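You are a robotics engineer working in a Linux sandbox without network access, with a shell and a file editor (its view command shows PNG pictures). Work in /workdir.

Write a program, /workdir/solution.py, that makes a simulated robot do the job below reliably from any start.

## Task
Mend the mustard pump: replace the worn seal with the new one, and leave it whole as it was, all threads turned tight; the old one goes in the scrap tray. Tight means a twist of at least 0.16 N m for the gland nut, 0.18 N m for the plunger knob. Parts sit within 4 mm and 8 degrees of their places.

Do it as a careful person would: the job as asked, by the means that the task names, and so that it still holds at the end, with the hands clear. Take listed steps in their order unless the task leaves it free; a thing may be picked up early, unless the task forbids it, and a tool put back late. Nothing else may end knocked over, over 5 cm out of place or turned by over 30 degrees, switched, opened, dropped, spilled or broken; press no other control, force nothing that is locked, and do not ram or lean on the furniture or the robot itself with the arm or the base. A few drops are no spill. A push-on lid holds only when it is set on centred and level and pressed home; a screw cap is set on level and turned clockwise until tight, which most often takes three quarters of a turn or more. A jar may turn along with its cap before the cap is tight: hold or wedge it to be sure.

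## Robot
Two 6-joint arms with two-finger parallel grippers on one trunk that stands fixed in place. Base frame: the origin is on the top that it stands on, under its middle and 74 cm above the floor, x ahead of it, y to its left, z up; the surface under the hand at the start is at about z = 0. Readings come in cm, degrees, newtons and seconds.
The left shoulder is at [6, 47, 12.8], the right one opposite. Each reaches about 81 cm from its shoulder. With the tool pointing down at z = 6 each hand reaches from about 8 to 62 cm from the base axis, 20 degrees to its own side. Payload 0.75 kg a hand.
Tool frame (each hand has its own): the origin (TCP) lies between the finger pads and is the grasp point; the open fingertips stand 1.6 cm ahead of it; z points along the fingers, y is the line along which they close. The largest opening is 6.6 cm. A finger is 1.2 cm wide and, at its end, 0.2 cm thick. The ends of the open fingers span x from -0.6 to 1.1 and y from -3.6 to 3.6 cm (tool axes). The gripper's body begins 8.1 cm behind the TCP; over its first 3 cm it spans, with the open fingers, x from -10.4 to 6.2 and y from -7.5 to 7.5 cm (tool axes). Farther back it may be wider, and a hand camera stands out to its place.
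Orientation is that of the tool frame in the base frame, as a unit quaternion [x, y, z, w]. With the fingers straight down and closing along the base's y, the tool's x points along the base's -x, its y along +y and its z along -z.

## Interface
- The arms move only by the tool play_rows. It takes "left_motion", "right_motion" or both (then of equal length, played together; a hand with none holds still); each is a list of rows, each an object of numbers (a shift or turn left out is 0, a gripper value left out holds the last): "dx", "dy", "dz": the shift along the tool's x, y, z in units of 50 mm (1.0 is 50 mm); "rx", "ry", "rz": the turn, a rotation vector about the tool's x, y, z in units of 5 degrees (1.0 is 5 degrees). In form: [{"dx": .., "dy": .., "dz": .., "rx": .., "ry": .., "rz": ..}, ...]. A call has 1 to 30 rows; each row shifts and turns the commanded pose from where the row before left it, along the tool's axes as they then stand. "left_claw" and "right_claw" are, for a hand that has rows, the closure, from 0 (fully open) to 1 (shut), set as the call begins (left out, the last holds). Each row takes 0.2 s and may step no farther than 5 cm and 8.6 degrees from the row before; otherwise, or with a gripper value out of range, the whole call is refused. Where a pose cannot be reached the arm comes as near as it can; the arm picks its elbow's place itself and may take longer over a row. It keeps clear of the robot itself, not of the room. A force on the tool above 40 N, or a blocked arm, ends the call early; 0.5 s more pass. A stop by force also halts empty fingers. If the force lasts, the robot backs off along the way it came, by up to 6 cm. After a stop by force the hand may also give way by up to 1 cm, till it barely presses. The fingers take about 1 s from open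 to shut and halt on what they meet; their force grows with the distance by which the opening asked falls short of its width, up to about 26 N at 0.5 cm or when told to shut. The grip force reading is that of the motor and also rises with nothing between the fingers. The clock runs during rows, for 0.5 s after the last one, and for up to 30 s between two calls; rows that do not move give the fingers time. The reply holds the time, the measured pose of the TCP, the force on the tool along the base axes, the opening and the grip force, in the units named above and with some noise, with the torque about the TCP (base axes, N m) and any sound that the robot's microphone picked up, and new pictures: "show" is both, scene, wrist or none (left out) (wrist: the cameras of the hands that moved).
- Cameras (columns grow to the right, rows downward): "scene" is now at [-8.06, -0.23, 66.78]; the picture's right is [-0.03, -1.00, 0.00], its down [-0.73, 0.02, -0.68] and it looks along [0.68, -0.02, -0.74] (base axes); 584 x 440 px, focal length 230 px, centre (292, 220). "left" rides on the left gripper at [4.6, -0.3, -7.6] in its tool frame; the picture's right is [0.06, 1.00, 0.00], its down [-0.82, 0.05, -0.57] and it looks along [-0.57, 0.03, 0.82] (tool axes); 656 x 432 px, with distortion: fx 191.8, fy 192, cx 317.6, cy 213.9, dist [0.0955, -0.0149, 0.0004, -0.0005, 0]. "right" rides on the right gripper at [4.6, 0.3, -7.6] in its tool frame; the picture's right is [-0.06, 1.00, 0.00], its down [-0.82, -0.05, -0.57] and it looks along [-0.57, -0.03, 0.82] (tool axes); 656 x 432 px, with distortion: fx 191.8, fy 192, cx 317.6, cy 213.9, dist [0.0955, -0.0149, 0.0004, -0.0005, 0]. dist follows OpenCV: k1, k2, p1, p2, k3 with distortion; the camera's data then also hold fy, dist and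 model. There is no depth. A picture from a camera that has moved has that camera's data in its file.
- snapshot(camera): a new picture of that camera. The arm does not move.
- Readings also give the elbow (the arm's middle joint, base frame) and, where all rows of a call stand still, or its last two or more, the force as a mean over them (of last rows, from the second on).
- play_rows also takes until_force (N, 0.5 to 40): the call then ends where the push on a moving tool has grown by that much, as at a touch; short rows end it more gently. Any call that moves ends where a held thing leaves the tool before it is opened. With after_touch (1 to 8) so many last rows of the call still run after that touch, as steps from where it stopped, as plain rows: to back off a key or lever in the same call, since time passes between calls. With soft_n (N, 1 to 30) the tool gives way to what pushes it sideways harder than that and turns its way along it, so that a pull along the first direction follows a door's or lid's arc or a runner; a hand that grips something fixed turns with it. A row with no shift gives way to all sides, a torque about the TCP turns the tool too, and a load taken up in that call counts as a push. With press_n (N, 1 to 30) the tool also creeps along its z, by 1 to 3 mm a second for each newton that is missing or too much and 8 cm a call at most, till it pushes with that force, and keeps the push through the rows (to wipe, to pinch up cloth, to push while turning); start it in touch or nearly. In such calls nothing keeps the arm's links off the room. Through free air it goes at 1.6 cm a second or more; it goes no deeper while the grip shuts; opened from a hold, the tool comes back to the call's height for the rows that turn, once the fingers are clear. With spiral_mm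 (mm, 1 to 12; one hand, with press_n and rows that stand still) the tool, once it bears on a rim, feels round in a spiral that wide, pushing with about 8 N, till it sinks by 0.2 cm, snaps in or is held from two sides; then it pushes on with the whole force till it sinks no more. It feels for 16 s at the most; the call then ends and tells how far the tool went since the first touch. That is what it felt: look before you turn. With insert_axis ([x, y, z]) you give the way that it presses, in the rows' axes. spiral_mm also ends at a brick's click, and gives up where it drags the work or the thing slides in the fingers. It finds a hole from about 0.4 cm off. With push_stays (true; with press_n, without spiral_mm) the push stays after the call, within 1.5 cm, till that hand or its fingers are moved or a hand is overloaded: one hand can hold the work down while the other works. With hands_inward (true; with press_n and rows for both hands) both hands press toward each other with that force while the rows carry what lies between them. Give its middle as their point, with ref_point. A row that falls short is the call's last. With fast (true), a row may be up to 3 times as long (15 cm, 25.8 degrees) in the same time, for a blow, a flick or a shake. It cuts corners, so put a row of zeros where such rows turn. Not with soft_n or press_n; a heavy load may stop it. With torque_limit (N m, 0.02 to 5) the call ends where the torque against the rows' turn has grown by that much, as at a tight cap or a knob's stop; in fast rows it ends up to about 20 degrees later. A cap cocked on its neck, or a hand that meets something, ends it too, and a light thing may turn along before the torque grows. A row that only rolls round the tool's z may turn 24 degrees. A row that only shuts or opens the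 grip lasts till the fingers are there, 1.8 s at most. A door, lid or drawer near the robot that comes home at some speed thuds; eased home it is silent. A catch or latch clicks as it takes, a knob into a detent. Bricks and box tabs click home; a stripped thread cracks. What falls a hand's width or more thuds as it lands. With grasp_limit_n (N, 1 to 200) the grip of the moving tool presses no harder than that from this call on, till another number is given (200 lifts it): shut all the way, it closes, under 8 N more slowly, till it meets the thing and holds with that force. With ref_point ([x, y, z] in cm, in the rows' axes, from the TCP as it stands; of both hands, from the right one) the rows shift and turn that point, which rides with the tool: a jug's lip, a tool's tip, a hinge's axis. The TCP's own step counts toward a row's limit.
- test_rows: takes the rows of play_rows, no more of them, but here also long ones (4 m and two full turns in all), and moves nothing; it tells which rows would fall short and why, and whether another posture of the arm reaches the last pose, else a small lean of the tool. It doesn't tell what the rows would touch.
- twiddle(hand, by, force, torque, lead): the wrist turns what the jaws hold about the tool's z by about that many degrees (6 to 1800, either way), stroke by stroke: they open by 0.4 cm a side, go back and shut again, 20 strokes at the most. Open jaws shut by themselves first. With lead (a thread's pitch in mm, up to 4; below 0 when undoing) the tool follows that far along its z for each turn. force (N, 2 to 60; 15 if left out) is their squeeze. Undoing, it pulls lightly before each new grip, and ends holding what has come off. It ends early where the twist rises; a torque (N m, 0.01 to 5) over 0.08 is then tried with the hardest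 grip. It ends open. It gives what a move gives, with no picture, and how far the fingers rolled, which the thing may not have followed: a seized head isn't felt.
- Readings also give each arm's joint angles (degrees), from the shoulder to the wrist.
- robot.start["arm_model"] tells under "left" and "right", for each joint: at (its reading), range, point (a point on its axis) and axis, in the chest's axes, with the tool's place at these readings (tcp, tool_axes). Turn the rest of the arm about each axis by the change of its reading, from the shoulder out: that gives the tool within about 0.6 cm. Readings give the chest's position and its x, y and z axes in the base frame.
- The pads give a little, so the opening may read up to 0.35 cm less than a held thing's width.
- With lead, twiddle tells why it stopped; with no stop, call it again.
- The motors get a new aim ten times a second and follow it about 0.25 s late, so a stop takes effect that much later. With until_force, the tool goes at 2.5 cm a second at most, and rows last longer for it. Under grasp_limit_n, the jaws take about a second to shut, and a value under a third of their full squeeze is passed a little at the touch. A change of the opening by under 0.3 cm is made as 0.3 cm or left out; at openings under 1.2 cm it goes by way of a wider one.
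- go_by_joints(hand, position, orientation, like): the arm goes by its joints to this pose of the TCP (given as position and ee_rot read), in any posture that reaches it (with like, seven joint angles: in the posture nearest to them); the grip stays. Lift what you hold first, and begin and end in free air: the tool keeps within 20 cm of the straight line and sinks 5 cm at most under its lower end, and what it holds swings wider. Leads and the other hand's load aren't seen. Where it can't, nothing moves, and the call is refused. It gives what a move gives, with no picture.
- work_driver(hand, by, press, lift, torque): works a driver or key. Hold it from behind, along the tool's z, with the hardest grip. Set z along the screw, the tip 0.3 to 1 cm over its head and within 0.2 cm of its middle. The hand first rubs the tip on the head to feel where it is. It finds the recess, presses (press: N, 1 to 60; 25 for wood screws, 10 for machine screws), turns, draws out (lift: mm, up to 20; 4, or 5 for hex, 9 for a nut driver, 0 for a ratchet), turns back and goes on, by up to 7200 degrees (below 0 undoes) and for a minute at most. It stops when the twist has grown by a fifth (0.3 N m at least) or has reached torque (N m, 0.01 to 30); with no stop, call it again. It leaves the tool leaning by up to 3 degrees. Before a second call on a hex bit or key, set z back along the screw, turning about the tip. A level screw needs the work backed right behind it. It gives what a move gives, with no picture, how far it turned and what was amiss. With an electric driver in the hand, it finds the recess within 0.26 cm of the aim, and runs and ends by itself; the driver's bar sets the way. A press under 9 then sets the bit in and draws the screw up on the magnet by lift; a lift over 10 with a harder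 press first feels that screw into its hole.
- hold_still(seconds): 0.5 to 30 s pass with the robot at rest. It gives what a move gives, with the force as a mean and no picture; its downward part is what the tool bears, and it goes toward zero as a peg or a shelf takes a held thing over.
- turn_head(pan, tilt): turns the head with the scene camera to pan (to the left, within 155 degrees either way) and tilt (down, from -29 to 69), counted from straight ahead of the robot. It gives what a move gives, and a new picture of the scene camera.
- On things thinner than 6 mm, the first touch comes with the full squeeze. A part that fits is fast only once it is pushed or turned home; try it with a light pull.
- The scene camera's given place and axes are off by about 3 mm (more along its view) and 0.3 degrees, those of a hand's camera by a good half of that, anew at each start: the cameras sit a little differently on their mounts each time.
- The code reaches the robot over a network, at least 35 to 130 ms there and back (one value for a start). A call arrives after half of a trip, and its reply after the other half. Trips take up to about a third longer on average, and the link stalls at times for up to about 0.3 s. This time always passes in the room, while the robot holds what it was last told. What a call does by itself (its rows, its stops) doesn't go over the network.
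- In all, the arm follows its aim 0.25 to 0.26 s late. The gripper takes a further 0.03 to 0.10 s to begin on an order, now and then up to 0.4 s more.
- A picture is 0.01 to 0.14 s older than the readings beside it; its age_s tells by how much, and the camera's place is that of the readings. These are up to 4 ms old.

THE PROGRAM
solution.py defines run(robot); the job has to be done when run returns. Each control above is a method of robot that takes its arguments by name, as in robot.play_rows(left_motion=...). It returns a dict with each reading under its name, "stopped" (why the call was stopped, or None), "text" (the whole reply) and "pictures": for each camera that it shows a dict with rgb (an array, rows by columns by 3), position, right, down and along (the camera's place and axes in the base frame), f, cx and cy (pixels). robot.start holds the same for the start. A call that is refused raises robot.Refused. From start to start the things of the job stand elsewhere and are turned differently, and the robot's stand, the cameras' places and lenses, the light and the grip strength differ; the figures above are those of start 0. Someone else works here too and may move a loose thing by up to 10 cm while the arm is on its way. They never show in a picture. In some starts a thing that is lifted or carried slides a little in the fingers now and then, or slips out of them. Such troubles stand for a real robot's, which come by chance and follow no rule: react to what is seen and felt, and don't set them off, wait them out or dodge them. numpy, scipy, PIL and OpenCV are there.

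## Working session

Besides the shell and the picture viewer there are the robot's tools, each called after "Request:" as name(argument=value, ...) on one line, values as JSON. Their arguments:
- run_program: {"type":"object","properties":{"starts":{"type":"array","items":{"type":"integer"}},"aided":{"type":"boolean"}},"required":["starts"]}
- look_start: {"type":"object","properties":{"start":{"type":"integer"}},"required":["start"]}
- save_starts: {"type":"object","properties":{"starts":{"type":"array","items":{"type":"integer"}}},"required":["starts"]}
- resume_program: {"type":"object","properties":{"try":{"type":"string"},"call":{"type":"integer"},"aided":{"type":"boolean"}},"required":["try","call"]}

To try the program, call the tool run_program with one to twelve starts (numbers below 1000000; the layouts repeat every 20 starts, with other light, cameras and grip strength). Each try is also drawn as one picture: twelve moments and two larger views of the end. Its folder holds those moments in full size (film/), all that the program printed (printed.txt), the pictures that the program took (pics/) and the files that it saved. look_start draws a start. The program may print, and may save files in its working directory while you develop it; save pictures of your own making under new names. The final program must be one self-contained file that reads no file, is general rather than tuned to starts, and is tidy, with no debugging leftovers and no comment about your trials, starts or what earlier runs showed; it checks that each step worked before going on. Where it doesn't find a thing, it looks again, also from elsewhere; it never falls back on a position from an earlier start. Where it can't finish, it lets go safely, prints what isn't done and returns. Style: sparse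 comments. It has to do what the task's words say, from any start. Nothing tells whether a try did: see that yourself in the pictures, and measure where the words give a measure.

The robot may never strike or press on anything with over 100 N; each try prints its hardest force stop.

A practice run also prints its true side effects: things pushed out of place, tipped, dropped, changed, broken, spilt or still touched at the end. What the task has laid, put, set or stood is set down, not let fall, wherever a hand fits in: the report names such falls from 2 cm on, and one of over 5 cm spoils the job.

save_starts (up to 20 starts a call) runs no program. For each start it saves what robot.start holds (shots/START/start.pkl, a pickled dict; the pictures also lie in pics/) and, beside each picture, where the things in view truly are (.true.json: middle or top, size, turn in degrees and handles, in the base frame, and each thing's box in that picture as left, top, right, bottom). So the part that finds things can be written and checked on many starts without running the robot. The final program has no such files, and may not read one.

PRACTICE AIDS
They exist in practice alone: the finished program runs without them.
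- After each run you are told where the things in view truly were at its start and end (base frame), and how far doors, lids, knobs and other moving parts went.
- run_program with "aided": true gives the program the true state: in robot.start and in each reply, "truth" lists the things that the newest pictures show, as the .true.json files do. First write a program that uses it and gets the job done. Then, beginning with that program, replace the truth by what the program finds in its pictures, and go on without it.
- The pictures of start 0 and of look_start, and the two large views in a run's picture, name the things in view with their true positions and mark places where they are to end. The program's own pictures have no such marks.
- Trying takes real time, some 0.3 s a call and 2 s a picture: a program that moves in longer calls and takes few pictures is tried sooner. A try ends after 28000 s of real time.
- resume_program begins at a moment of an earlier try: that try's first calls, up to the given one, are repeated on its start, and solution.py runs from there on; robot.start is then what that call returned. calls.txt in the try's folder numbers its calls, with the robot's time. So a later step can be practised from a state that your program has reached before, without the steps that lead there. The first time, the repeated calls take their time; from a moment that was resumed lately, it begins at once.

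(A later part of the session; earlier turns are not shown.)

```bash
cd /workdir; cat src/c_parts.py src/d_table.py
```

```text
LID_Z, ROD_TOP = 10.4, 20.8
PUMP = [(5.9, 0, LID_Z), (1.6, LID_Z, 12.7), (.6, 12.7, ROD_TOP)]
JAR = Shape([(5.7, 0, 10)], [('near', 5.7, 0, 'dark')])
LID = Shape([(6, -.5, 0)], [('far', 6, 0, 'grey')])
NUT_TOP = Shape([(2.15, 0, 4.)], [('all', 2.14, 4., 'dark')])
KNOB_TOP = Shape([(2.05, 0, 1.7), (1.89, 1.7, 2.02)],
                 [('back', 1.89, 2.02, 'yellow'), ('far', 2.05, 1.7, 'yellow'), ('near', 2.05, .04, 'yellow'),
                  ('side', 2.05, (0, 1.7), 'yellow')])
KNOB = Shape([(2.05, 0, 1.48), (1.8, 1.48, 1.9)],
             [('top', 1.8, 1.9, 'yellow'), ('top', 2.05, 1.48, 'yellow'), ('bottom', 2.05, 0, 'yellow'),
              ('side', 2.05, (0, 1.48), 'yellow')], .07)


def cylinder(r, h, channel, rough=.07):
    return Shape([(r, 0, h)], [('top', r, h, channel), ('bottom', r, 0, channel), ('side', r, (0, h), channel)], rough)


def by_ends(axis):
    return abs(axis[1]) > .7


def squared(axis):
    """An axis in the tool frame as the flat fingers leave it."""
    return unit(axis * ([0, 1, 0] if by_ends(axis) else [1, 0, 1]))


class Part:
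    """A part of the pump, whose foot belongs at the height seat."""
    pitch = 0.

    def __init__(self, name, shape, colour, seat, force=20, fill=.2):
        self.name, self.shape, self.colour, self.seat, self.free, self.force = name, shape, colour, seat, seat, force
        self.fill = fill  # how well its colour has to match its outline
        self.radius, self.height, self.width = shape.radius, shape.height, 2 * shape.radius - .07
        self.hold = 2.6 if self.height > 3 else 1.9  # height of the TCP above its foot
        self.level = seat  # None while it is off the pump
        self.centre, self.axis = None, UP  # where it was last seen off the pump
        self.missed = []  # where the fingers have closed on it in vain
        self.held = None  # its centre and axis in the tool frame

    def points(self, centre, axis, margin=0.):
        return rims(self.radius + margin, -self.height / 2 - margin, self.height / 2 + margin, centre, axis)

    def rise(self, axis):
        """Height of its centre above what it rests on."""
        return self.height / 2 * abs(axis[2]) + self.radius * np.hypot(axis[0], axis[1])

    def span(self, axis):
        """Its size between the fingers, if its axis in the tool frame is this."""
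        return self.height if by_ends(axis) else self.width

    def slant(self, axis):
        """The lean of the tool that stands it upright, if its axis in the tool frame is this."""
        turn = 90 if by_ends(axis) else np.degrees(np.arctan2(axis[0], -axis[2]))
        return turn if self.pitch else (turn + 90) % 180 - 90

    def way_up(self, view, centre, axis):
        return axis if axis[2] >= 0 else -axis

    def fit(self, view, centre, axis, **options):
        """Its centre and axis from a guess at them, and the share of its outline that is seen there."""
        fit = Fit(view, [self.shape], centre - axis * self.height / 2, axis, **options)
        return fit.at(self.height / 2), fit.axis, fit.share[0] * min(1, fit.count[0] / 15)

    def locate(self, view, near, table):
        """Finds how it stands or lies near a place; False if it is not there."""
        patch, floor = view.mask(self.colour) & view.shadow([rims(self.radius + 2, -2, 2, near)]), table.floor(near)
        plain = ~table.pump_edges(view)

        def rest(axis, search):
            centre, lying = view.on_plane(view.project(near), floor + self.rise(axis))[0], abs(axis[2]) < .1
            centre, axis, share = self.fit(view, centre, axis, shift=np.array([.6, .6, .1]), tilt=6 if lying else .5, search=search)
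            body = view.shadow([self.points(centre, axis)])
            overlap = (body & patch).sum() / ((body | patch & plain).sum() + 1)
            room = table.from_pump(self.points(centre, axis)).min() > -.5
            score = (share + overlap - .05 * lying) * (share > .42 and overlap > self.fill and room)
            return score, centre, unit(axis * FLAT) if lying else UP * np.sign(axis[2])

        poses = [rest(self.axis, 12)]
        for search, enough in ((12, 1.5), (30, 1.2)):
            if max(pose[0] for pose in poses) < enough:
                poses += [rest(axis, search) for axis in [UP, -UP] + [heading(turn) for turn in range(0, 360, 24)]]
        score, centre, axis = max(poses, key=lambda pose: pose[0])
        self.score = score
        if score:
            self.centre, self.axis = centre, self.way_up(view, centre, axis if axis @ self.axis > -.5 else -axis)
        return score > 0


class Screwed(Part):
    """A part that comes off its thread at the height free; bore is the radius of the hole in its foot."""

    def __init__(self, name, shape, colour, seat, free, pitch, tight, bore, from_above):
        super().__init__(name, shape, colour, seat, fill=.35)
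        self.free, self.pitch, self.tight, self.bore, self.from_above = free, pitch, tight, bore, from_above

    def way_up(self, view, centre, axis):
        """Tells top from foot by the dark bore, if an end faces the camera."""
        out = axis * np.sign(axis @ (view.t - centre))
        end = centre + out * self.height / 2
        inner, outer = (view.values(view.rgb.sum(2), np.concatenate([rims(r, 0, 0, end, out) for r in radii]))
                        for radii in (self.bore * np.array([.55, .7, .85]), self.bore + np.array([.25, .35])))
        if angle(out, unit(view.t - end)) > 55 or min(len(inner), len(outer)) < 30:
            return axis
        self.ratio = np.percentile(inner, 25) / np.median(outer)
        return -out if np.percentile(inner, 25) < .7 * np.median(outer) else out
def disc(r):
    return cv2.getStructuringElement(cv2.MORPH_ELLIPSE, (2 * int(r / CELL) + 1,) * 2)


def distance(cells):
    return CELL * (distance_transform_edt(~cells) - distance_transform_edt(cells))


def sample(field, P):
    return map_coordinates(field, ((np.atleast_2d(P) - GROUND[0, 0])[:, :2] / CELL).T, order=1, mode='nearest')


def from_above(view, mask, z=0.):
    return cv2.remap(mask.astype(np.uint8), view.project(GROUND + z * UP).astype(np.float32), None, cv2.INTER_NEAREST)


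def beside(across, above):
    """Distance from an upright body, from the distances to its side and to its top."""
    return np.hypot(np.maximum(across, 0), np.maximum(above, 0)) + np.minimum(np.maximum(across, above), 0)


class Plate:
    """A flat oblong thing on the table."""

    def __init__(self, colour, length, width, top):
        self.colour, self.size, self.top = colour, np.array([length, width]), top
        self.middle, self.axes = np.full(3, 1e3), np.eye(3)

    def find(self, view):
        _, labels, stats, _ = cv2.connectedComponentsWithStats(view.mask(self.colour).astype(np.uint8))
        for i in np.argsort(-stats[1:, 4])[:20] + 1:
            P = view.on_plane(np.argwhere(labels == i)[:, ::-1], .8 * self.top)[:, :2].astype(np.float32)
            middle, sides, turn = cv2.minAreaRect(P)
            oblong = cv2.contourArea(cv2.convexHull(P)) > .85 * np.prod(sides)
            if oblong and (abs(np.sort(sides)[::-1] / self.size - 1) < .2).all():
                self.middle, self.axes = np.r_[middle, 0], rot((turn + 90 * (sides[0] < sides[1])) * UP)
                return True
        return False

    def inside(self, P):
        return (self.size / 2 - abs((P - self.middle) @ self.axes)[..., :2]).min(-1)


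class Table:
    """What stands on the table and where there is room."""

    def __init__(self, parts):
        self.parts, self.pump, self.spout, self.first = parts, None, None, None
        self.tall, self.bare, self.unsure = None, None, None  # maps of distances
        self.tray, self.board = Plate('red', 15, 11, 2.5), Plate('white', 7, 7, .8)

    def solids(self):
        return PUMP + [(part.radius, part.level, part.level + part.height) for part in self.parts if part.level is not None]

    def pump_bodies(self, margin=.3):
        """The jar, and then all that stands on its lid."""
        bodies = [rims(r + margin, z0, z1 + margin, self.pump, n=32) for r, z0, z1 in self.solids()]
        if self.spout is not None:
            bodies += [rims(.5 + margin, 4, 11, self.pump + 12.4 * UP, self.spout),
                       rims(.5 + margin, LID_Z, 12.8, self.pump + 4.5 * self.spout)]
        return bodies

    def pump_edges(self, view):
        """The pixels that show the lid's rim and what belongs on the lid."""
        outer, inner = (view.shadow([rims(r, LID_Z, LID_Z, self.pump, n=32)]) for r in (6.7, 5.3))
        return outer & ~inner | view.shadow(self.pump_bodies()[1:], 2)

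    def find_pump(self, view):
        """Finds the pump by its lid, a grey disc with bare table around it."""
        inner, outer = disc(5.5).astype(np.float32), disc(8.5) - np.pad(disc(6.5), int(2 / CELL)).astype(np.float32)
        steel = from_above(view, view.mask('steel'), LID_Z).astype(np.float32)
        wood = from_above(view, view.mask('wood'), LID_Z).astype(np.float32)
        score = cv2.filter2D(steel, -1, inner / inner.sum()) * cv2.filter2D(wood, -1, outer / outer.sum())
        score *= (GROUND[..., 0] > 8) & (abs(GROUND[..., 1]) < 40)
        foot = GROUND[np.unravel_index(score.argmax(), score.shape)]
        if score.max() < .3:
            return False
        foot = Fit(view, [JAR, LID], foot, UP, [0, LID_Z], np.array([.7, .7, .1]), .1).foot * FLAT
        if self.spout is not None and np.linalg.norm(foot - self.pump) > 2.5:
            self.spout = None
        self.pump = foot
        return True

    def find_spout(self, views):
        turns = np.radians(np.arange(0, 360, 2))
        ways = np.c_[np.cos(turns), np.sin(turns), 0 * turns]
        score = np.zeros(len(ways))
        for view in views:
            for r in (6.5, 7.5, 8.5, 9.5):
                for side, weight in ((0, 2), (1, -1), (-1, -1)):
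                    uv = view.project(self.pump + r * ways + side * np.cross(UP, ways) + 12.6 * UP)
                    u, v = np.clip(uv.round().astype(int), 0, [view.w - 1, view.h - 1]).T
                    score += weight * np.where(view.sees(uv), view.mask('grey')[v, u], .5)
        self.spout = ways[score.argmax()]

    def map(self, view):
        """Whatever is not bare table is taken to be tall if it is large; a lost part is where it has changed or is hidden."""
        self.first = self.first or view
        view.compare(self.first)
        wood, red = from_above(view, view.mask('wood')), from_above(view, view.mask('red'))
        behind = from_above(view, view.shadow(self.pump_bodies(), 1))
        taken = 1 - cv2.morphologyEx(wood, cv2.MORPH_CLOSE, disc(.5))
        other = cv2.morphologyEx(taken & ~behind & ~cv2.dilate(red, disc(2)) & 1, cv2.MORPH_CLOSE, disc(1))
        tall = (cv2.dilate(cv2.morphologyEx(other, cv2.MORPH_OPEN, disc(4.5)), disc(3)) & other) > 0
        self.tall, self.bare = distance(tall), distance((taken | behind) > 0)
        self.unsure = distance((from_above(view, view.changed) | behind) > 0)

    def floor(self, p):
        if np.linalg.norm((p - self.pump) * FLAT) < 5.7:
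            return LID_Z
        return .4 if self.tray.inside(p) > 0 else self.board.top * (self.board.inside(p) > 0)

    def on_edge(self, p):
        """Whether a small part at p may be leaning on the board's edge."""
        return -1.9 < self.board.inside(p) < .5

    def shows_tray(self, view, p):
        """Whether the tray's floor is seen on all sides of p."""
        red = view.values(view.mask('red'), rims(2.3, .4, .4, p * FLAT))
        return len(red) > 6 and red.mean() > .6

    def from_pump(self, P):
        r = np.linalg.norm((P - self.pump) * FLAT, axis=1)
        return np.min([beside(r - radius, P[:, 2] - top) for radius, _, top in PUMP], 0)

    def clearance(self, P, parts=()):
        """Distance of each point from the nearest thing."""
        Q, z = P - self.pump, P[:, 2]
        r = np.hypot(Q[:, 0], Q[:, 1])
        gaps = [beside(sample(self.tall, P), z - 27), self.from_pump(P),
                beside(abs(self.tray.inside(P) - .3) - .3, z - self.tray.top), beside(-self.board.inside(P), z - self.board.top),
                beside(np.linalg.norm((P - self.board.middle) * FLAT, axis=1) - .4, z - 1.6)]
        if self.spout is None:
            gaps.append(beside(r - 11, z - 13.2))
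        else:
            gaps.append(beside(np.linalg.norm(Q * FLAT - np.clip(Q @ self.spout, 4, 10.2)[:, None] * self.spout, axis=1) - .6,
                               np.maximum(z - 13.2, 8.5 - z)))
        for part in parts:
            if part.level is not None:
                gaps.append(beside(r - part.radius, z - part.level - part.height))
            elif part.centre is not None:
                reach = np.hypot(part.radius, part.height / 2)
                gaps.append(np.linalg.norm(P - part.centre, axis=1) - reach)
        return np.min(gaps, 0)
```

```bash
cd /workdir; head -c 29000 src/e_job.py
```

```text
ABOVE_ROD = ROD_TOP + 2.8
STROKE = 320
HARDEST = 200
TRIES = 8
GRAZE = .3  # by so much the rough outlines of the hand and of things may overlap
LEANS = (0, 20, -25, 38, -52)  # leaning farther, the gripper's body would meet the table
SIDE_VIEWS = ((-6, 22, 26), (-6, 20, 15), (-12, 14, 20), (3, 19, 22), (-7, 17, 23))  # from the pump's foot


class Blocked(Trouble):
    pass


def frame(jaws, lean):
    """Tool axes for fingers that close along jaws and lean about that line."""
    return rot(jaws * lean) @ np.stack([np.cross(UP, jaws), jaws, -UP], 1)


def looks_down(R):
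    """Whether the camera of a hand with these axes sees what it takes from above."""
    return R[2, 0] > -.6


def twice_at(place, places):
    return sum(np.linalg.norm(place - p) < 2 for p in places) > 1


def tip_depth(R):
    return -(FINGER_EDGE[1:3] @ R.T)[:, 2].min()


class Job:
    def __init__(self, robot):
        self.robot = robot
        self.hands = [Hand(robot, 'left'), Hand(robot, 'right')]
        self.knob = Screwed('plunger knob', KNOB, 'yellow', 19.3, 20.05, .125, .18, .42, KNOB_TOP)
        self.spring = Part('spring', cylinder(1.06, 3.9, 'coil', .12), 'coil', 15.3, fill=.5)
        self.nut = Screwed('gland nut', cylinder(2.14, 3.8, 'black'), 'black', 11.5, 12.7, .2, .16, 1.6, NUT_TOP)
        self.bush = Part('bush', cylinder(1.25, 1.2, 'white'), 'white', 13.7)
        self.worn = Part('worn seal', cylinder(1.35, 1., 'ochre'), 'ochre', 12.7, 10)
        self.seal = Part('new seal', cylinder(1.35, 1., 'blue'), 'blue', 12.7, 10)
        self.seal.level = None
        self.parts = [self.worn, self.seal, self.bush, self.nut, self.spring, self.knob]
        self.table, self.worker, self.active = Table(self.parts), None, None

    # Getting about

    def other(self, hand):
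        return self.hands[hand is self.hands[0]]

    def crowding(self, hand, q, points, ignore=None, floor=False):
        """A cost for how near these points of the hand, and its forearm, come to things, and the least gap."""
        p, R, joints, _ = hand.chain(q + hand.fix[:6])
        P, margin = p + points @ R.T, .6 * (points[:, 2] < -6)
        gaps = self.table.clearance(P, [part for part in self.parts if part not in (ignore, hand.load)]) - margin
        arm = np.linspace(joints[4], joints[2], 8)[:4] - self.table.pump
        gaps = np.r_[np.minimum(gaps, P[:, 2] - margin) if floor else gaps, beside(np.hypot(*arm.T[:2]) - 6, arm[:, 2] - ROD_TOP - 5)]
        least = min(gaps.min(), (P[:, 2] - margin).min())
        return .4 * np.sqrt((np.maximum(0, 3 - gaps) ** 4).sum()) + 40 * max(0, -least), least

    def route(self, hand, ways):
        """The joint path of that way which keeps clearest of everything; None if all are blocked."""
        points = hand.outline(hand.width)
        best, limit = (np.inf, None), min(0, self.crowding(hand, hand.q, points)[1]) - GRAZE
        for way in ways:
            path = [hand.q]
            for q in way:
                if q is not None:
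                    path += hand.line(path[-1], q, 2.5)
            costs, gaps = np.array([self.crowding(hand, q, points, floor=True) for q in path[1:]]).T
            if gaps.min() > limit and len(path) + 4 * costs.sum() < best[0]:
                best = len(path) + 4 * costs.sum(), path[1:]
            if len(way) == 1 and not costs.any():
                break
        return best[1]

    def travel(self, hand, end):
        if end is None:
            raise Blocked(f'the {hand.side} hand does not reach there')
        if self.active is not hand:
            self.go_home()
            self.active = hand
        p1, R1 = hand.pose(end)

        def over(p, along, roll, z):
            for back in (0, 4, 8, 12):
                q = hand.posture(p * FLAT + z * UP + back * unit(hand.base - p * FLAT), along if z < 15 else -UP, roll)
                if q is not None:
                    return q

        ways = [[]]
        for z in (9, 16, 24):
            first = [over(hand.p, hand.R[:, 2], hand.q[5], z)] if z > hand.p[2] + 1 else []
            last = [over(p1, R1[:, 2], end[5], z)] if z > p1[2] + 1 else []
            ways += [first + last] + [first, last] * bool(first and last)
        ways += [[over(p1, R1[:, 2], end[5], hand.p[2])], [over(hand.p, hand.R[:, 2], hand.q[5], p1[2])]]
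        path = (self.route(hand, [way + [end] for way in ways])
                or self.route(hand, [[hand.backed(hand.q, 6)] + way + [hand.backed(end, 6), end] for way in ways]))
        if path is None:
            raise Blocked(f'the {hand.side} hand has no free way')
        hand.follow(path)

    def home(self, hand):
        return hand.upright(hand.base + [20, 0, 33])

    def go_home(self):
        hand = self.active
        if hand:
            self.travel(hand, self.home(hand))
            self.active = None

    def over_pump(self, roll, z):
        self.travel(self.worker, self.worker.upright(self.table.pump + z * UP, roll))

    def facing(self, hand, offset):
        """Posture at about this offset from the pump, on the hand's own side, with its camera toward the pump."""
        options = []
        for turn in range(-45, 46, 15):
            out = rot(turn * UP) @ np.multiply(offset, [1, hand.sign, 1])
            options.append((abs(turn) / 10, self.table.pump + out, frame(unit(np.cross(out, UP)), 0)))
        return self.choose(hand, self.knob, options, 1)[1]

    def side_views(self, hand, offsets=SIDE_VIEWS):
        for offset in offsets:
            with suppress(Blocked):
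                self.travel(hand, self.facing(hand, offset))
                yield hand.look()

    def choose(self, hand, part, options, run_up=7):
        """Cost and posture of the best of these options (cost, TCP, axes), given reach and room."""
        best = np.inf, None
        for cost, p, R in sorted(options, key=lambda option: option[0]):
            if cost >= best[0]:
                break
            q = hand.placed(p, R)
            back = None if q is None else hand.backed(q, run_up)
            if back is not None and max(abs(q[5]), abs(back[5])) < 166 and abs(q - back).max() < 40:
                points = hand.outline(part.span(part.held[1] if hand.load else R.T @ part.axis) + 1.6)
                crowding, gap = self.crowding(hand, q, points, part)
                cost += crowding + max(0, 35 - min(q[4], back[4])) / 4
                cost += abs(q[5] - hand.q[5]) / 200 + min(np.linalg.norm(rotvec(R.T @ hand.R)), 15) / 20
                if cost < best[0] and min(gap, *(self.crowding(hand, k, points, part)[1] for k in (back, (q + back) / 2))) > -GRAZE:
                    best = cost, q
        return best

    # Looking

    def survey(self):
        self.go_home()
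        for tilt in (58, 48, 68):
            view = View(self.robot.turn_head(pan=0, tilt=tilt)['pictures']['scene'])
            if self.table.find_pump(view) and self.table.tray.find(view):
                self.table.board.find(view)
                self.table.map(view)
                return view
        raise Trouble('the pump and the tray are not to be seen')

    def circle_pump(self):
        views = []
        for roll in (-120, 0, 120):
            self.over_pump(roll, 25)
            views.append(self.worker.look())
        return views

    def look_down_rod(self, z):
        hand, roll = self.worker, STROKE / 2 * self.worker.sign
        q = hand.upright(self.table.pump + 15 * UP, roll)
        self.travel(hand, None if q is None else hand.upright(self.table.pump + z * UP - 4.5 * hand.pose(q)[1][:, 0], roll))
        return hand.look()

    def see_whole_pump(self, views, nut, slide=0.):
        """Fits of the assembled pump in those of these views that show it well."""
        for view in views:
            for search in (20, 36):
                fit = Fit(view, [JAR, LID, nut, KNOB_TOP], self.table.pump, UP,
                          [0, LID_Z, self.nut.seat, self.knob.seat], 1.5, 5, np.array([0, 0, slide, slide]), search)
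                if (fit.share > .6).sum() > 1:
                    yield fit
                    break

    def calibrate(self, hand):
        table, fits = self.table, []
        hand.fix = np.zeros(12)
        for fit in islice(self.see_whole_pump(self.side_views(hand), self.nut.shape), 2 if hand is self.worker else 3):
            fits.append(fit)
            hand.calibrate(fits, table.pump)
        if hand is self.worker:
            fits += self.see_whole_pump(self.circle_pump(), NUT_TOP)
        if len(fits) < (4 if hand is self.worker else 2):
            raise Trouble(f'the {hand.side} hand does not see the pump')
        foot = hand.calibrate(fits, table.pump)
        if hand is self.worker:
            table.pump = foot
            for fit in fits:
                fit.view.R, fit.view.t = hand.camera(fit.view.q, hand.fix)
            table.find_spout([fit.view for fit in fits])

    def take_stock(self):
        for hand in self.hands:
            found = hand.find_mount(self.robot.start)
            hand.follow(hand.line(hand.q, self.home(hand), 4))
            if not found:
                hand.find_mount(hand.play(STILL, show='wrist'))
        self.seal.centre = next(iter(self.spot_part(self.survey(), self.seal, self.table.pump)), None)
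        self.worker = min(self.hands, key=lambda hand: np.linalg.norm(hand.base - self.table.pump))
        self.calibrate(self.other(self.worker))
        self.calibrate(self.worker)

    def see_pump(self, view, part=None):
        """Finds the pump's axis anew, and the height of a threaded part on it."""
        hand, table = self.worker, self.table
        shown = [p for p in (self.nut, self.knob) if p.level is not None]
        blockers = [(p.shape, table.pump + p.level * UP, UP) for p in (self.spring,) if p.level is not None]
        if hand.load:
            centre, axis = hand.load_pose()
            blockers.append((hand.load.shape, centre - axis * hand.load.height / 2, axis))
        for search in (10, 25):
            fit = Fit(view, [LID] + [p.from_above for p in shown], table.pump, UP, [LID_Z] + [p.level for p in shown],
                      np.array([.5, .5, .08]), .25, [0] + [.3 * (p is part) for p in shown], search, blockers)
            if fit.share[0] > .55 and fit.share[-1] > .35:
                break
        if fit.share[0] < .4:
            raise Trouble('the pump is not where it was')
        table.pump = fit.at(fit.levels[-1] + 2) * FLAT
        if part in shown:
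            if fit.share[-1] < .35:
                part.level = part.centre = None
                raise Trouble(f'the {part.name} is not seen on the pump')
            part.level = fit.levels[-1] + fit.foot[2]
        return fit

    def see_load(self, hand, view):
        """Finds how the part sits in the fingers, in which it may have slid or turned."""
        part, (centre, axis), best = hand.load, hand.load_pose(), .4
        slides = [0, .6, -.6] + list(np.arange(1.3, part.height - 1, .7))
        for turn, slide in [(0, slide) for slide in slides] + [(turn, 0) for turn in (10, -10, 20, -20, 30, -30, 45, -45)]:
            c, a, share = part.fit(view, centre + slide * hand.R[:, 2], rot(turn * hand.R[:, 1]) @ axis, shift=.4, tilt=1, search=16)
            c, a = hand.R.T @ (c - hand.p), hand.R.T @ a
            score = share - abs(turn) / 400 - .07 * (turn != 0 or slide > 1)
            if score > best and abs(c[1]) < .25:
                best, part.held = score, (c, squared(a))
            if best > .9:
                break
        return best

    def spot_part(self, view, part, near, within=46.):
        """Places where a picture shows something like the part, the nearest first."""
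        table = self.table
        known = [p.points(p.centre, p.axis, .7) for p in self.parts if p is not part and p.level is None and p.centre is not None]
        anywhere = part is self.seal
        mask = view.mask(part.colour) & ~view.shadow(known, 1) & ~table.pump_edges(view) & (view.changed | anywhere)
        places = [p for p in patches(view, mask & ~view.shadow(table.pump_bodies(), 1), part.shape, part.height / 2)
                  if sample(table.tall, p) > -1 and (anywhere or sample(table.unsure, p) < 2)]
        places += [p for p in patches(view, mask, part.shape, LID_Z + part.height / 2) if table.floor(p) == LID_Z]
        away = [np.linalg.norm((p - near) * FLAT) for p in places]
        return [places[i] for i in np.argsort(away) if away[i] < within]

    def examine(self, view, part):
        """Finds the pose of a loose part in a close picture."""
        return any(part.locate(view, p, self.table) for p in [part.centre] + self.spot_part(view, part, part.centre, 14)[:2])

    def on_rod(self, part):
        """Whether this part is the uppermost on the pump."""
        view = self.look_down_rod(25)
        self.see_pump(view)
        centre, _, share = part.fit(view, self.table.pump + (part.free + part.height / 2) * UP, UP,
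                                    shift=np.array([.15, .15, .3]), tilt=.3)
        top = view.values(view.mask(part.colour), rims(part.radius - .3, part.height / 2, part.height / 2, centre))
        return share > .6 and top.sum() > .4 * len(top)

    def viewpoints(self, part):
        yield self.survey()
        if self.on_rod(part):
            part.level = part.free
            raise Trouble(f'the {part.name} is back on the pump')
        views = self.circle_pump()
        self.table.find_spout(views)
        yield from views
        for hand in (self.worker, self.other(self.worker)):
            yield from self.side_views(hand, ((-6, 22, 26), (11, 13, 22), (-13, 8, 22), (0, 40, 24)))
        self.go_home()
        for pan in (40, -40):
            yield View(self.robot.turn_head(pan=pan, tilt=55)['pictures']['scene'])

    # Picking up and setting down

    def grasp(self, hand, part):
        """The best posture for taking a loose part, and its cost; one that is not upright is taken so that it can be stood up."""
        floor, options = part.centre[2] - part.rise(part.axis), []
        lying = bool(abs(part.axis[2]) < .5)
        for turn in range(0, 360, 18):
            skew = abs((turn + 45) % 90 - 45) * lying
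            for lean in LEANS * (skew < 20):
                R = frame(rot(turn * UP) @ part.axis if lying else heading(turn), lean)
                slant = part.slant(R.T @ part.axis)
                p = part.centre - R @ [.3, 0, part.hold - part.height / 2]
                p[2] = max(p[2], floor + .2 + tip_depth(R))
                beyond = abs(slant - np.clip(slant, min(LEANS), max(LEANS)))
                cost = 8 * (abs(slant) > 7) + .4 * beyond + abs(lean) / 30 + skew + 15 * by_ends(R.T @ part.axis)
                options.append((cost, p, R))
        return self.choose(hand, part, options)

    def lookout(self, hand, part):
        """The best posture for looking down on a loose part, and its cost."""
        options, pump = [], self.table.pump
        for turn in range(0, 360, 30):
            R = frame(heading(turn), 0)
            for height in (5.5, 10, 15, 21):
                p = part.centre + (part.height / 2 + height) * UP - 2 * R[:, 0]
                unseen = hidden(part.points(part.centre, UP) - pump, p + R @ hand.mount - pump, self.table.solids()).mean()
                options.append((height + 30 * unseen, p, R))
        return self.choose(hand, part, options, 1)

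    def best_hand(self, user, part, plan):
        plans = [(cost + 8 * (hand is not user), hand, q) for hand in self.hands for cost, q in [plan(hand, part)]]
        return min(plans, key=lambda plan: plan[0])[1:]

    def hover(self, user, part):
        """Brings the best placed hand over the part and looks at it; the posture for taking it, or None."""
        seen = False
        for _ in range(6):
            hand, q = self.best_hand(user, part, self.grasp)
            if q is not None and (seen or looks_down(hand.pose(q)[1])):
                p, R = hand.pose(q)
                over, width = p - R[:, 2] * (2 * part.rise(part.axis) + 3), part.span(R.T @ part.axis) + 1.6
                if abs(hand.width - width) > .3:
                    hand.open(width)
                if seen and np.linalg.norm(hand.p - over) < 2.5 and np.linalg.norm(rotvec(R.T @ hand.R)) < 15:
                    return q
                self.travel(hand, hand.placed(over, R, q))
                if not looks_down(R):
                    return q
            elif seen:
                return None
            else:
                hand, q = self.best_hand(user if q is None else hand, part, self.lookout)
                self.travel(hand, q)
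            if not self.examine(hand.look(), part) and not seen:
                return None
            seen = True

    def guesses(self, part):
        """Puts the part, in mind, at one likely place after another."""
        last, tried = part.centre, []
        if last is not None:
            yield
        part.centre = None
        for view in self.viewpoints(part):
            for place in self.spot_part(view, part, self.table.pump if last is None else last)[:3]:
                if not twice_at(place, tried):
                    tried.append(place)
                    part.centre, part.axis = place, UP
                    yield
                    part.centre = None

    def find(self, user, part):
        """Like hover, but looks about if the part is not in its last place."""
        for _ in self.guesses(part):
            with suppress(Blocked):
                q = self.hover(user, part)
                if q is not None and not twice_at(part.centre, part.missed):
                    return q
        part.missed = []
        raise Trouble(f'the {part.name} is not to be found within reach')

    def close_on(self, hand, part, centre, axis, force):
        opening = hand.width
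        hand.shut(force)
        width, axis, loose_on_rod = hand.width, squared(hand.R.T @ axis), part.level is not None and not part.pitch
        if not -.35 < width - part.span(axis) < (.12 if loose_on_rod and part is self.bush else .35):
            if loose_on_rod and width > part.width:
                part.level += .2  # the fingers have caught what lies under it
            elif loose_on_rod:
                part.level = part.centre = None
            hand.open(opening)
            raise Trouble(f'the fingers closed to {width} cm, which is not the {part.name}')
        hand.load, hand.grip = part, width
        part.held = hand.R.T @ (centre - hand.p) * [1, 0, 1], axis

    def pick(self, user, part):
        q = self.find(user, part)
        hand = self.active
        p, R = hand.pose(q)
        hand.move(p - R[:, 2] * (2 * part.rise(part.axis) + .6), R)
        hand.settle(p - .5 * R[:, 2], .15)
        hand.move(p, step=.3, touching=True)
        part.missed.append(part.centre)
        self.close_on(hand, part, part.centre, part.axis, part.force)
        part.missed = []
        hand.move(hand.p + 4 * unit(UP - R[:, 2]), step=1.5)
        return hand

    def free_spots(self, part, users):
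        """Costs and places of bare table that all these hands reach."""
        table, P = self.table, GROUND[::3, ::3].reshape(-1, 3)
        from_pump = np.linalg.norm(P - table.pump, axis=1)
        cost = 4 * np.maximum(0, 5 - sample(table.bare, P)) ** 2 + .3 * np.maximum(0, 13 - sample(table.tall, P)) ** 2
        cost += np.maximum(0, 16 - from_pump) ** 2 * .4 + .15 * from_pump
        for user in users:
            out = np.linalg.norm(P - user.base, axis=1)
            cost += np.maximum(0, abs(out - 38) - 12) ** 2 * .15 + 100 * (out > 57)
        for p in self.parts:
            if p is not part and p.level is None and p.centre is not None:
                cost += 2 * np.maximum(0, 9 - np.linalg.norm(P - p.centre * FLAT, axis=1)) ** 2
        return [(cost[i], P[i]) for i in np.argsort(cost)[:40:2]]

    def touch_down(self, part, spot, R):
        """Place of the TCP at which the held part, or else a fingertip, meets the spot."""
        centre, axis = R @ part.held[0], R @ part.held[1]
        return spot - centre * FLAT + max(part.rise(axis) - centre[2], tip_depth(R)) * UP

    def stance(self, hand, spots):
        """The best posture for setting the held part on one of these spots: upright, or else a quarter turn nearer to that."""
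        part, options = hand.load, []
        slant = part.slant(part.held[1])
        for quarters in range(-2, 3):
            ideal = slant - 90 * quarters
            for lean in {0, np.clip(ideal, min(LEANS), max(LEANS)), np.clip(ideal, -25, 20)}:
                off = (lean - ideal) / (6 if quarters or part.height > 3 else 14)
                for turn in range(0, 360, 30) if abs(off) < 3 else ():
                    R = frame(heading(turn), lean)
                    options += [(cost + 15 * abs(quarters) + off ** 2 + abs(lean) / 15, self.touch_down(part, spot, R), R)
                                for cost, spot in spots]
        return self.choose(hand, part, options)[1]

    def set_down(self, hand, spots):
        part = hand.load
        for _ in range(3):
            q, slant = self.stance(hand, spots), part.slant(part.held[1])
            if q is None:
                raise Trouble(f'no place for the {part.name}')
            p, R = hand.pose(q)
            spot = min((s for _, s in spots), key=lambda s: np.linalg.norm(self.touch_down(part, s, R) - p))
            self.travel(hand, hand.placed(p + 4 * UP, R, q))
            view = hand.look()
            self.see_load(hand, view)
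            view.free &= ~view.shadow([part.points(*hand.load_pose(), .2)])
            if self.table.tray.inside(spot) > 0 and not self.table.shows_tray(view, spot):
                raise Trouble('the tray is not where it was')
            if abs(part.slant(part.held[1]) - slant) < 7:
                break
        p = self.touch_down(part, spot, R)
        hand.settle(p + .7 * UP, .4, .4)
        hand.move(p - .3 * UP, step=.4, touching=True)
        hand.relax()
        part.centre, axis = hand.load_pose()
        part.axis = unit(axis * FLAT) if abs(axis[2]) < .4 else UP * np.sign(axis[2])
        hand.open(part.span(part.held[1]) + 1.6)
        hand.move(hand.p - R[:, 2] * (2 * part.rise(part.axis) + 3), step=1.5)
        if looks_down(R) and not self.examine(hand.look(), part):
            raise Trouble(f'the {part.name} is not where it was set down')

    def put_aside(self, hand, *users):
        self.set_down(hand, self.free_spots(hand.load, (hand,) + users))

    def fetch(self, user, part, upright=True):
        """Ends with the part in this hand."""
        for _ in range(7):
            hand = self.pick(user, part)
            askew = abs(part.slant(part.held[1])) > 8 or self.table.on_edge(part.centre)
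            if hand is user and not (upright and askew):
                return
            self.put_aside(hand, user)
        raise Trouble(f'could not take up the {part.name}')

    # At the pump

    def on_axis(self, hand):
        return np.linalg.norm((hand.p - self.table.pump) * FLAT) < 1.5

    def take_hold(self, part, roll, force):
        hand, clear = self.worker, part.level + part.height + 2.2
        if not self.on_axis(hand):
            self.over_pump(roll, max(ABOVE_ROD, clear + .5))
        if not 1 < hand.width - part.width < 2:
            hand.open(part.width + 1.5)
        if abs(hand.q[5] - roll) > 5:
            hand.spin(roll)
        self.see_pump(hand.look(), part)
        if hand.p[2] > clear + 2:
            hand.move(self.table.pump + clear * UP)
            self.see_pump(hand.look(), part)
        grip = self.table.pump + (part.level + part.hold) * UP
        if part.height > 1.5:
            hand.settle(grip, .12)
        else:
            hand.settle(grip + (part.height - .75) * UP, .2, .12)
            hand.relax()
        self.close_on(hand, part, self.table.pump + (part.level + part.height / 2) * UP, UP, force)

    def stroke(self, part, way, force, **options):
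        """Takes hold of the part and turns it along its thread, clockwise for way = 1."""
        hand, rows = self.worker, 30 if way > 0 else 14
        turn = way * STROKE / rows
        self.take_hold(part, way * STROKE / 2 * hand.sign, force)
        hand.relax(.3)
        return hand.play([[0, 0, part.pitch * turn / 360, 0, 0, turn]] * rows, **options)

    def unscrew(self, part):
        hand, lead = self.worker, part.pitch * STROKE / 360
        due = (part.free - part.level) / lead + .5
        for n in range(1, 14):
            self.stroke(part, -1, HARDEST)
            if n > due and part.level > part.free - 1.2 * part.pitch:
                p = hand.p
                hand.move(p + 1.3 * UP, step=.4, touching=True)
                if hand.p[2] > p[2] + .7:
                    return
                hand.move(p, touching=True)
            part.level = min(part.level + lead, part.free)
            hand.open(part.width + 1.4)
        raise Trouble(f'the {part.name} does not come loose')

    def take_off(self, part):
        hand = self.worker
        if part.pitch:
            self.unscrew(part)
        else:
            self.take_hold(part, 0., part.force)
        part.level = None
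        hand.move(self.table.pump + (ROD_TOP + part.hold + 2.4) * UP, step=.8)
        self.see_load(hand, hand.look())
        foot = hand.load_pose()[0][2] - part.height / 2
        if foot < ROD_TOP + .3:
            hand.move(hand.p - (foot - part.free) * UP, step=.8, touching=True)
            part.level = part.free
            raise Trouble(f'the {part.name} has slid in the fingers')

    def put_on(self, part):
        """Lowers the held part over the rod as far as it goes without turning."""
        hand, table = self.worker, self.table
        view = self.look_down_rod(ROD_TOP + part.hold + 1.5)
        self.see_load(hand, view)
        self.see_pump(view)
        centre, axis = part.held
        if abs(part.slant(axis)) > 9:
            raise Trouble(f'the {part.name} has turned in the fingers')
        foot = centre + axis * np.sign(axis[2]) * part.height / 2

        def at(level):
            return table.pump + level * UP - hand.R @ foot

        def gap():
            return hand.p[2] - at(part.free)[2]

        hand.move(at(ROD_TOP + 1.2))
        hand.shut(HARDEST)
        hand.settle(at(ROD_TOP + .5), .07)
        while gap() > .4:
            before = gap()
            goal = max(before - 1.4, -.3)
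            hand.move(at(part.free + goal), step=.5, touching=True)
            if gap() > max(goal + .6, .4):
                hand.feel()
                if gap() > max(before - .3, .55):
                    raise Trouble(f'the {part.name} does not go over the rod')
                if gap() < .55:
                    break
        part.level = part.free
        hand.relax()

    def tighten(self, part):
        """Turns on in small steps with the hardest grip; True if the twist, less friction, was enough."""
        hand, twists, snug = self.worker, [], None
        self.take_hold(part, 100 * hand.sign, HARDEST)
        hand.relax(.5)
        for _ in range(30):
            hand.play([[0, 0, 0, 0, 0, 3]] + [STILL[0]] * 2)
            twists.append(hand.twist)
            if snug is None and hand.twist > .15:
                snug = hand.q[5]
            if hand.twist > part.tight + .18 or snug is not None and abs(hand.q[5] - snug) > 26:
                break
        hand.open(part.width + 1.4)
        return max(twists) > part.tight + .12

    def screw_on(self, part):
        hand = self.worker
        for _ in range(11):
            snug = self.stroke(part, 1, 12, torque_limit=.12)['stopped'] or hand.twist > .14
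            part.level = max(part.level - part.pitch * STROKE / 360, part.seat)
            hand.open(part.width + 1.4)
            if snug and self.tighten(part):
                self.see_pump(hand.look(), part)
                if part.level < part.seat + .3:
                    return
                break
        if part.level > part.seat + .3:
            self.take_off(part)
        raise Trouble(f'the {part.name} does not go tight on its seat')

    # The steps of the job; each can be begun again after recover

    def remove(self, part):
        if part.level is not None:
            self.take_off(part)
        else:
            self.pick(self.worker, part)
        self.put_aside(self.active)

    def scrap(self, part):
        tray = self.table.tray
        hand = min(self.hands, key=lambda h: np.linalg.norm(h.base - tray.middle))
        if part.level is not None:
            self.take_off(part)
        if self.other(hand).load:
            self.put_aside(self.other(hand), hand)
        if not hand.load:
            self.find(hand, part)
            if self.table.shows_tray(self.active.look(), part.centre):
                return
            self.fetch(hand, part, upright=False)
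        self.set_down(hand, [(0, tray.middle + .4 * UP)])
        if not self.table.shows_tray(hand.look(), part.centre):
            raise Trouble(f't
```

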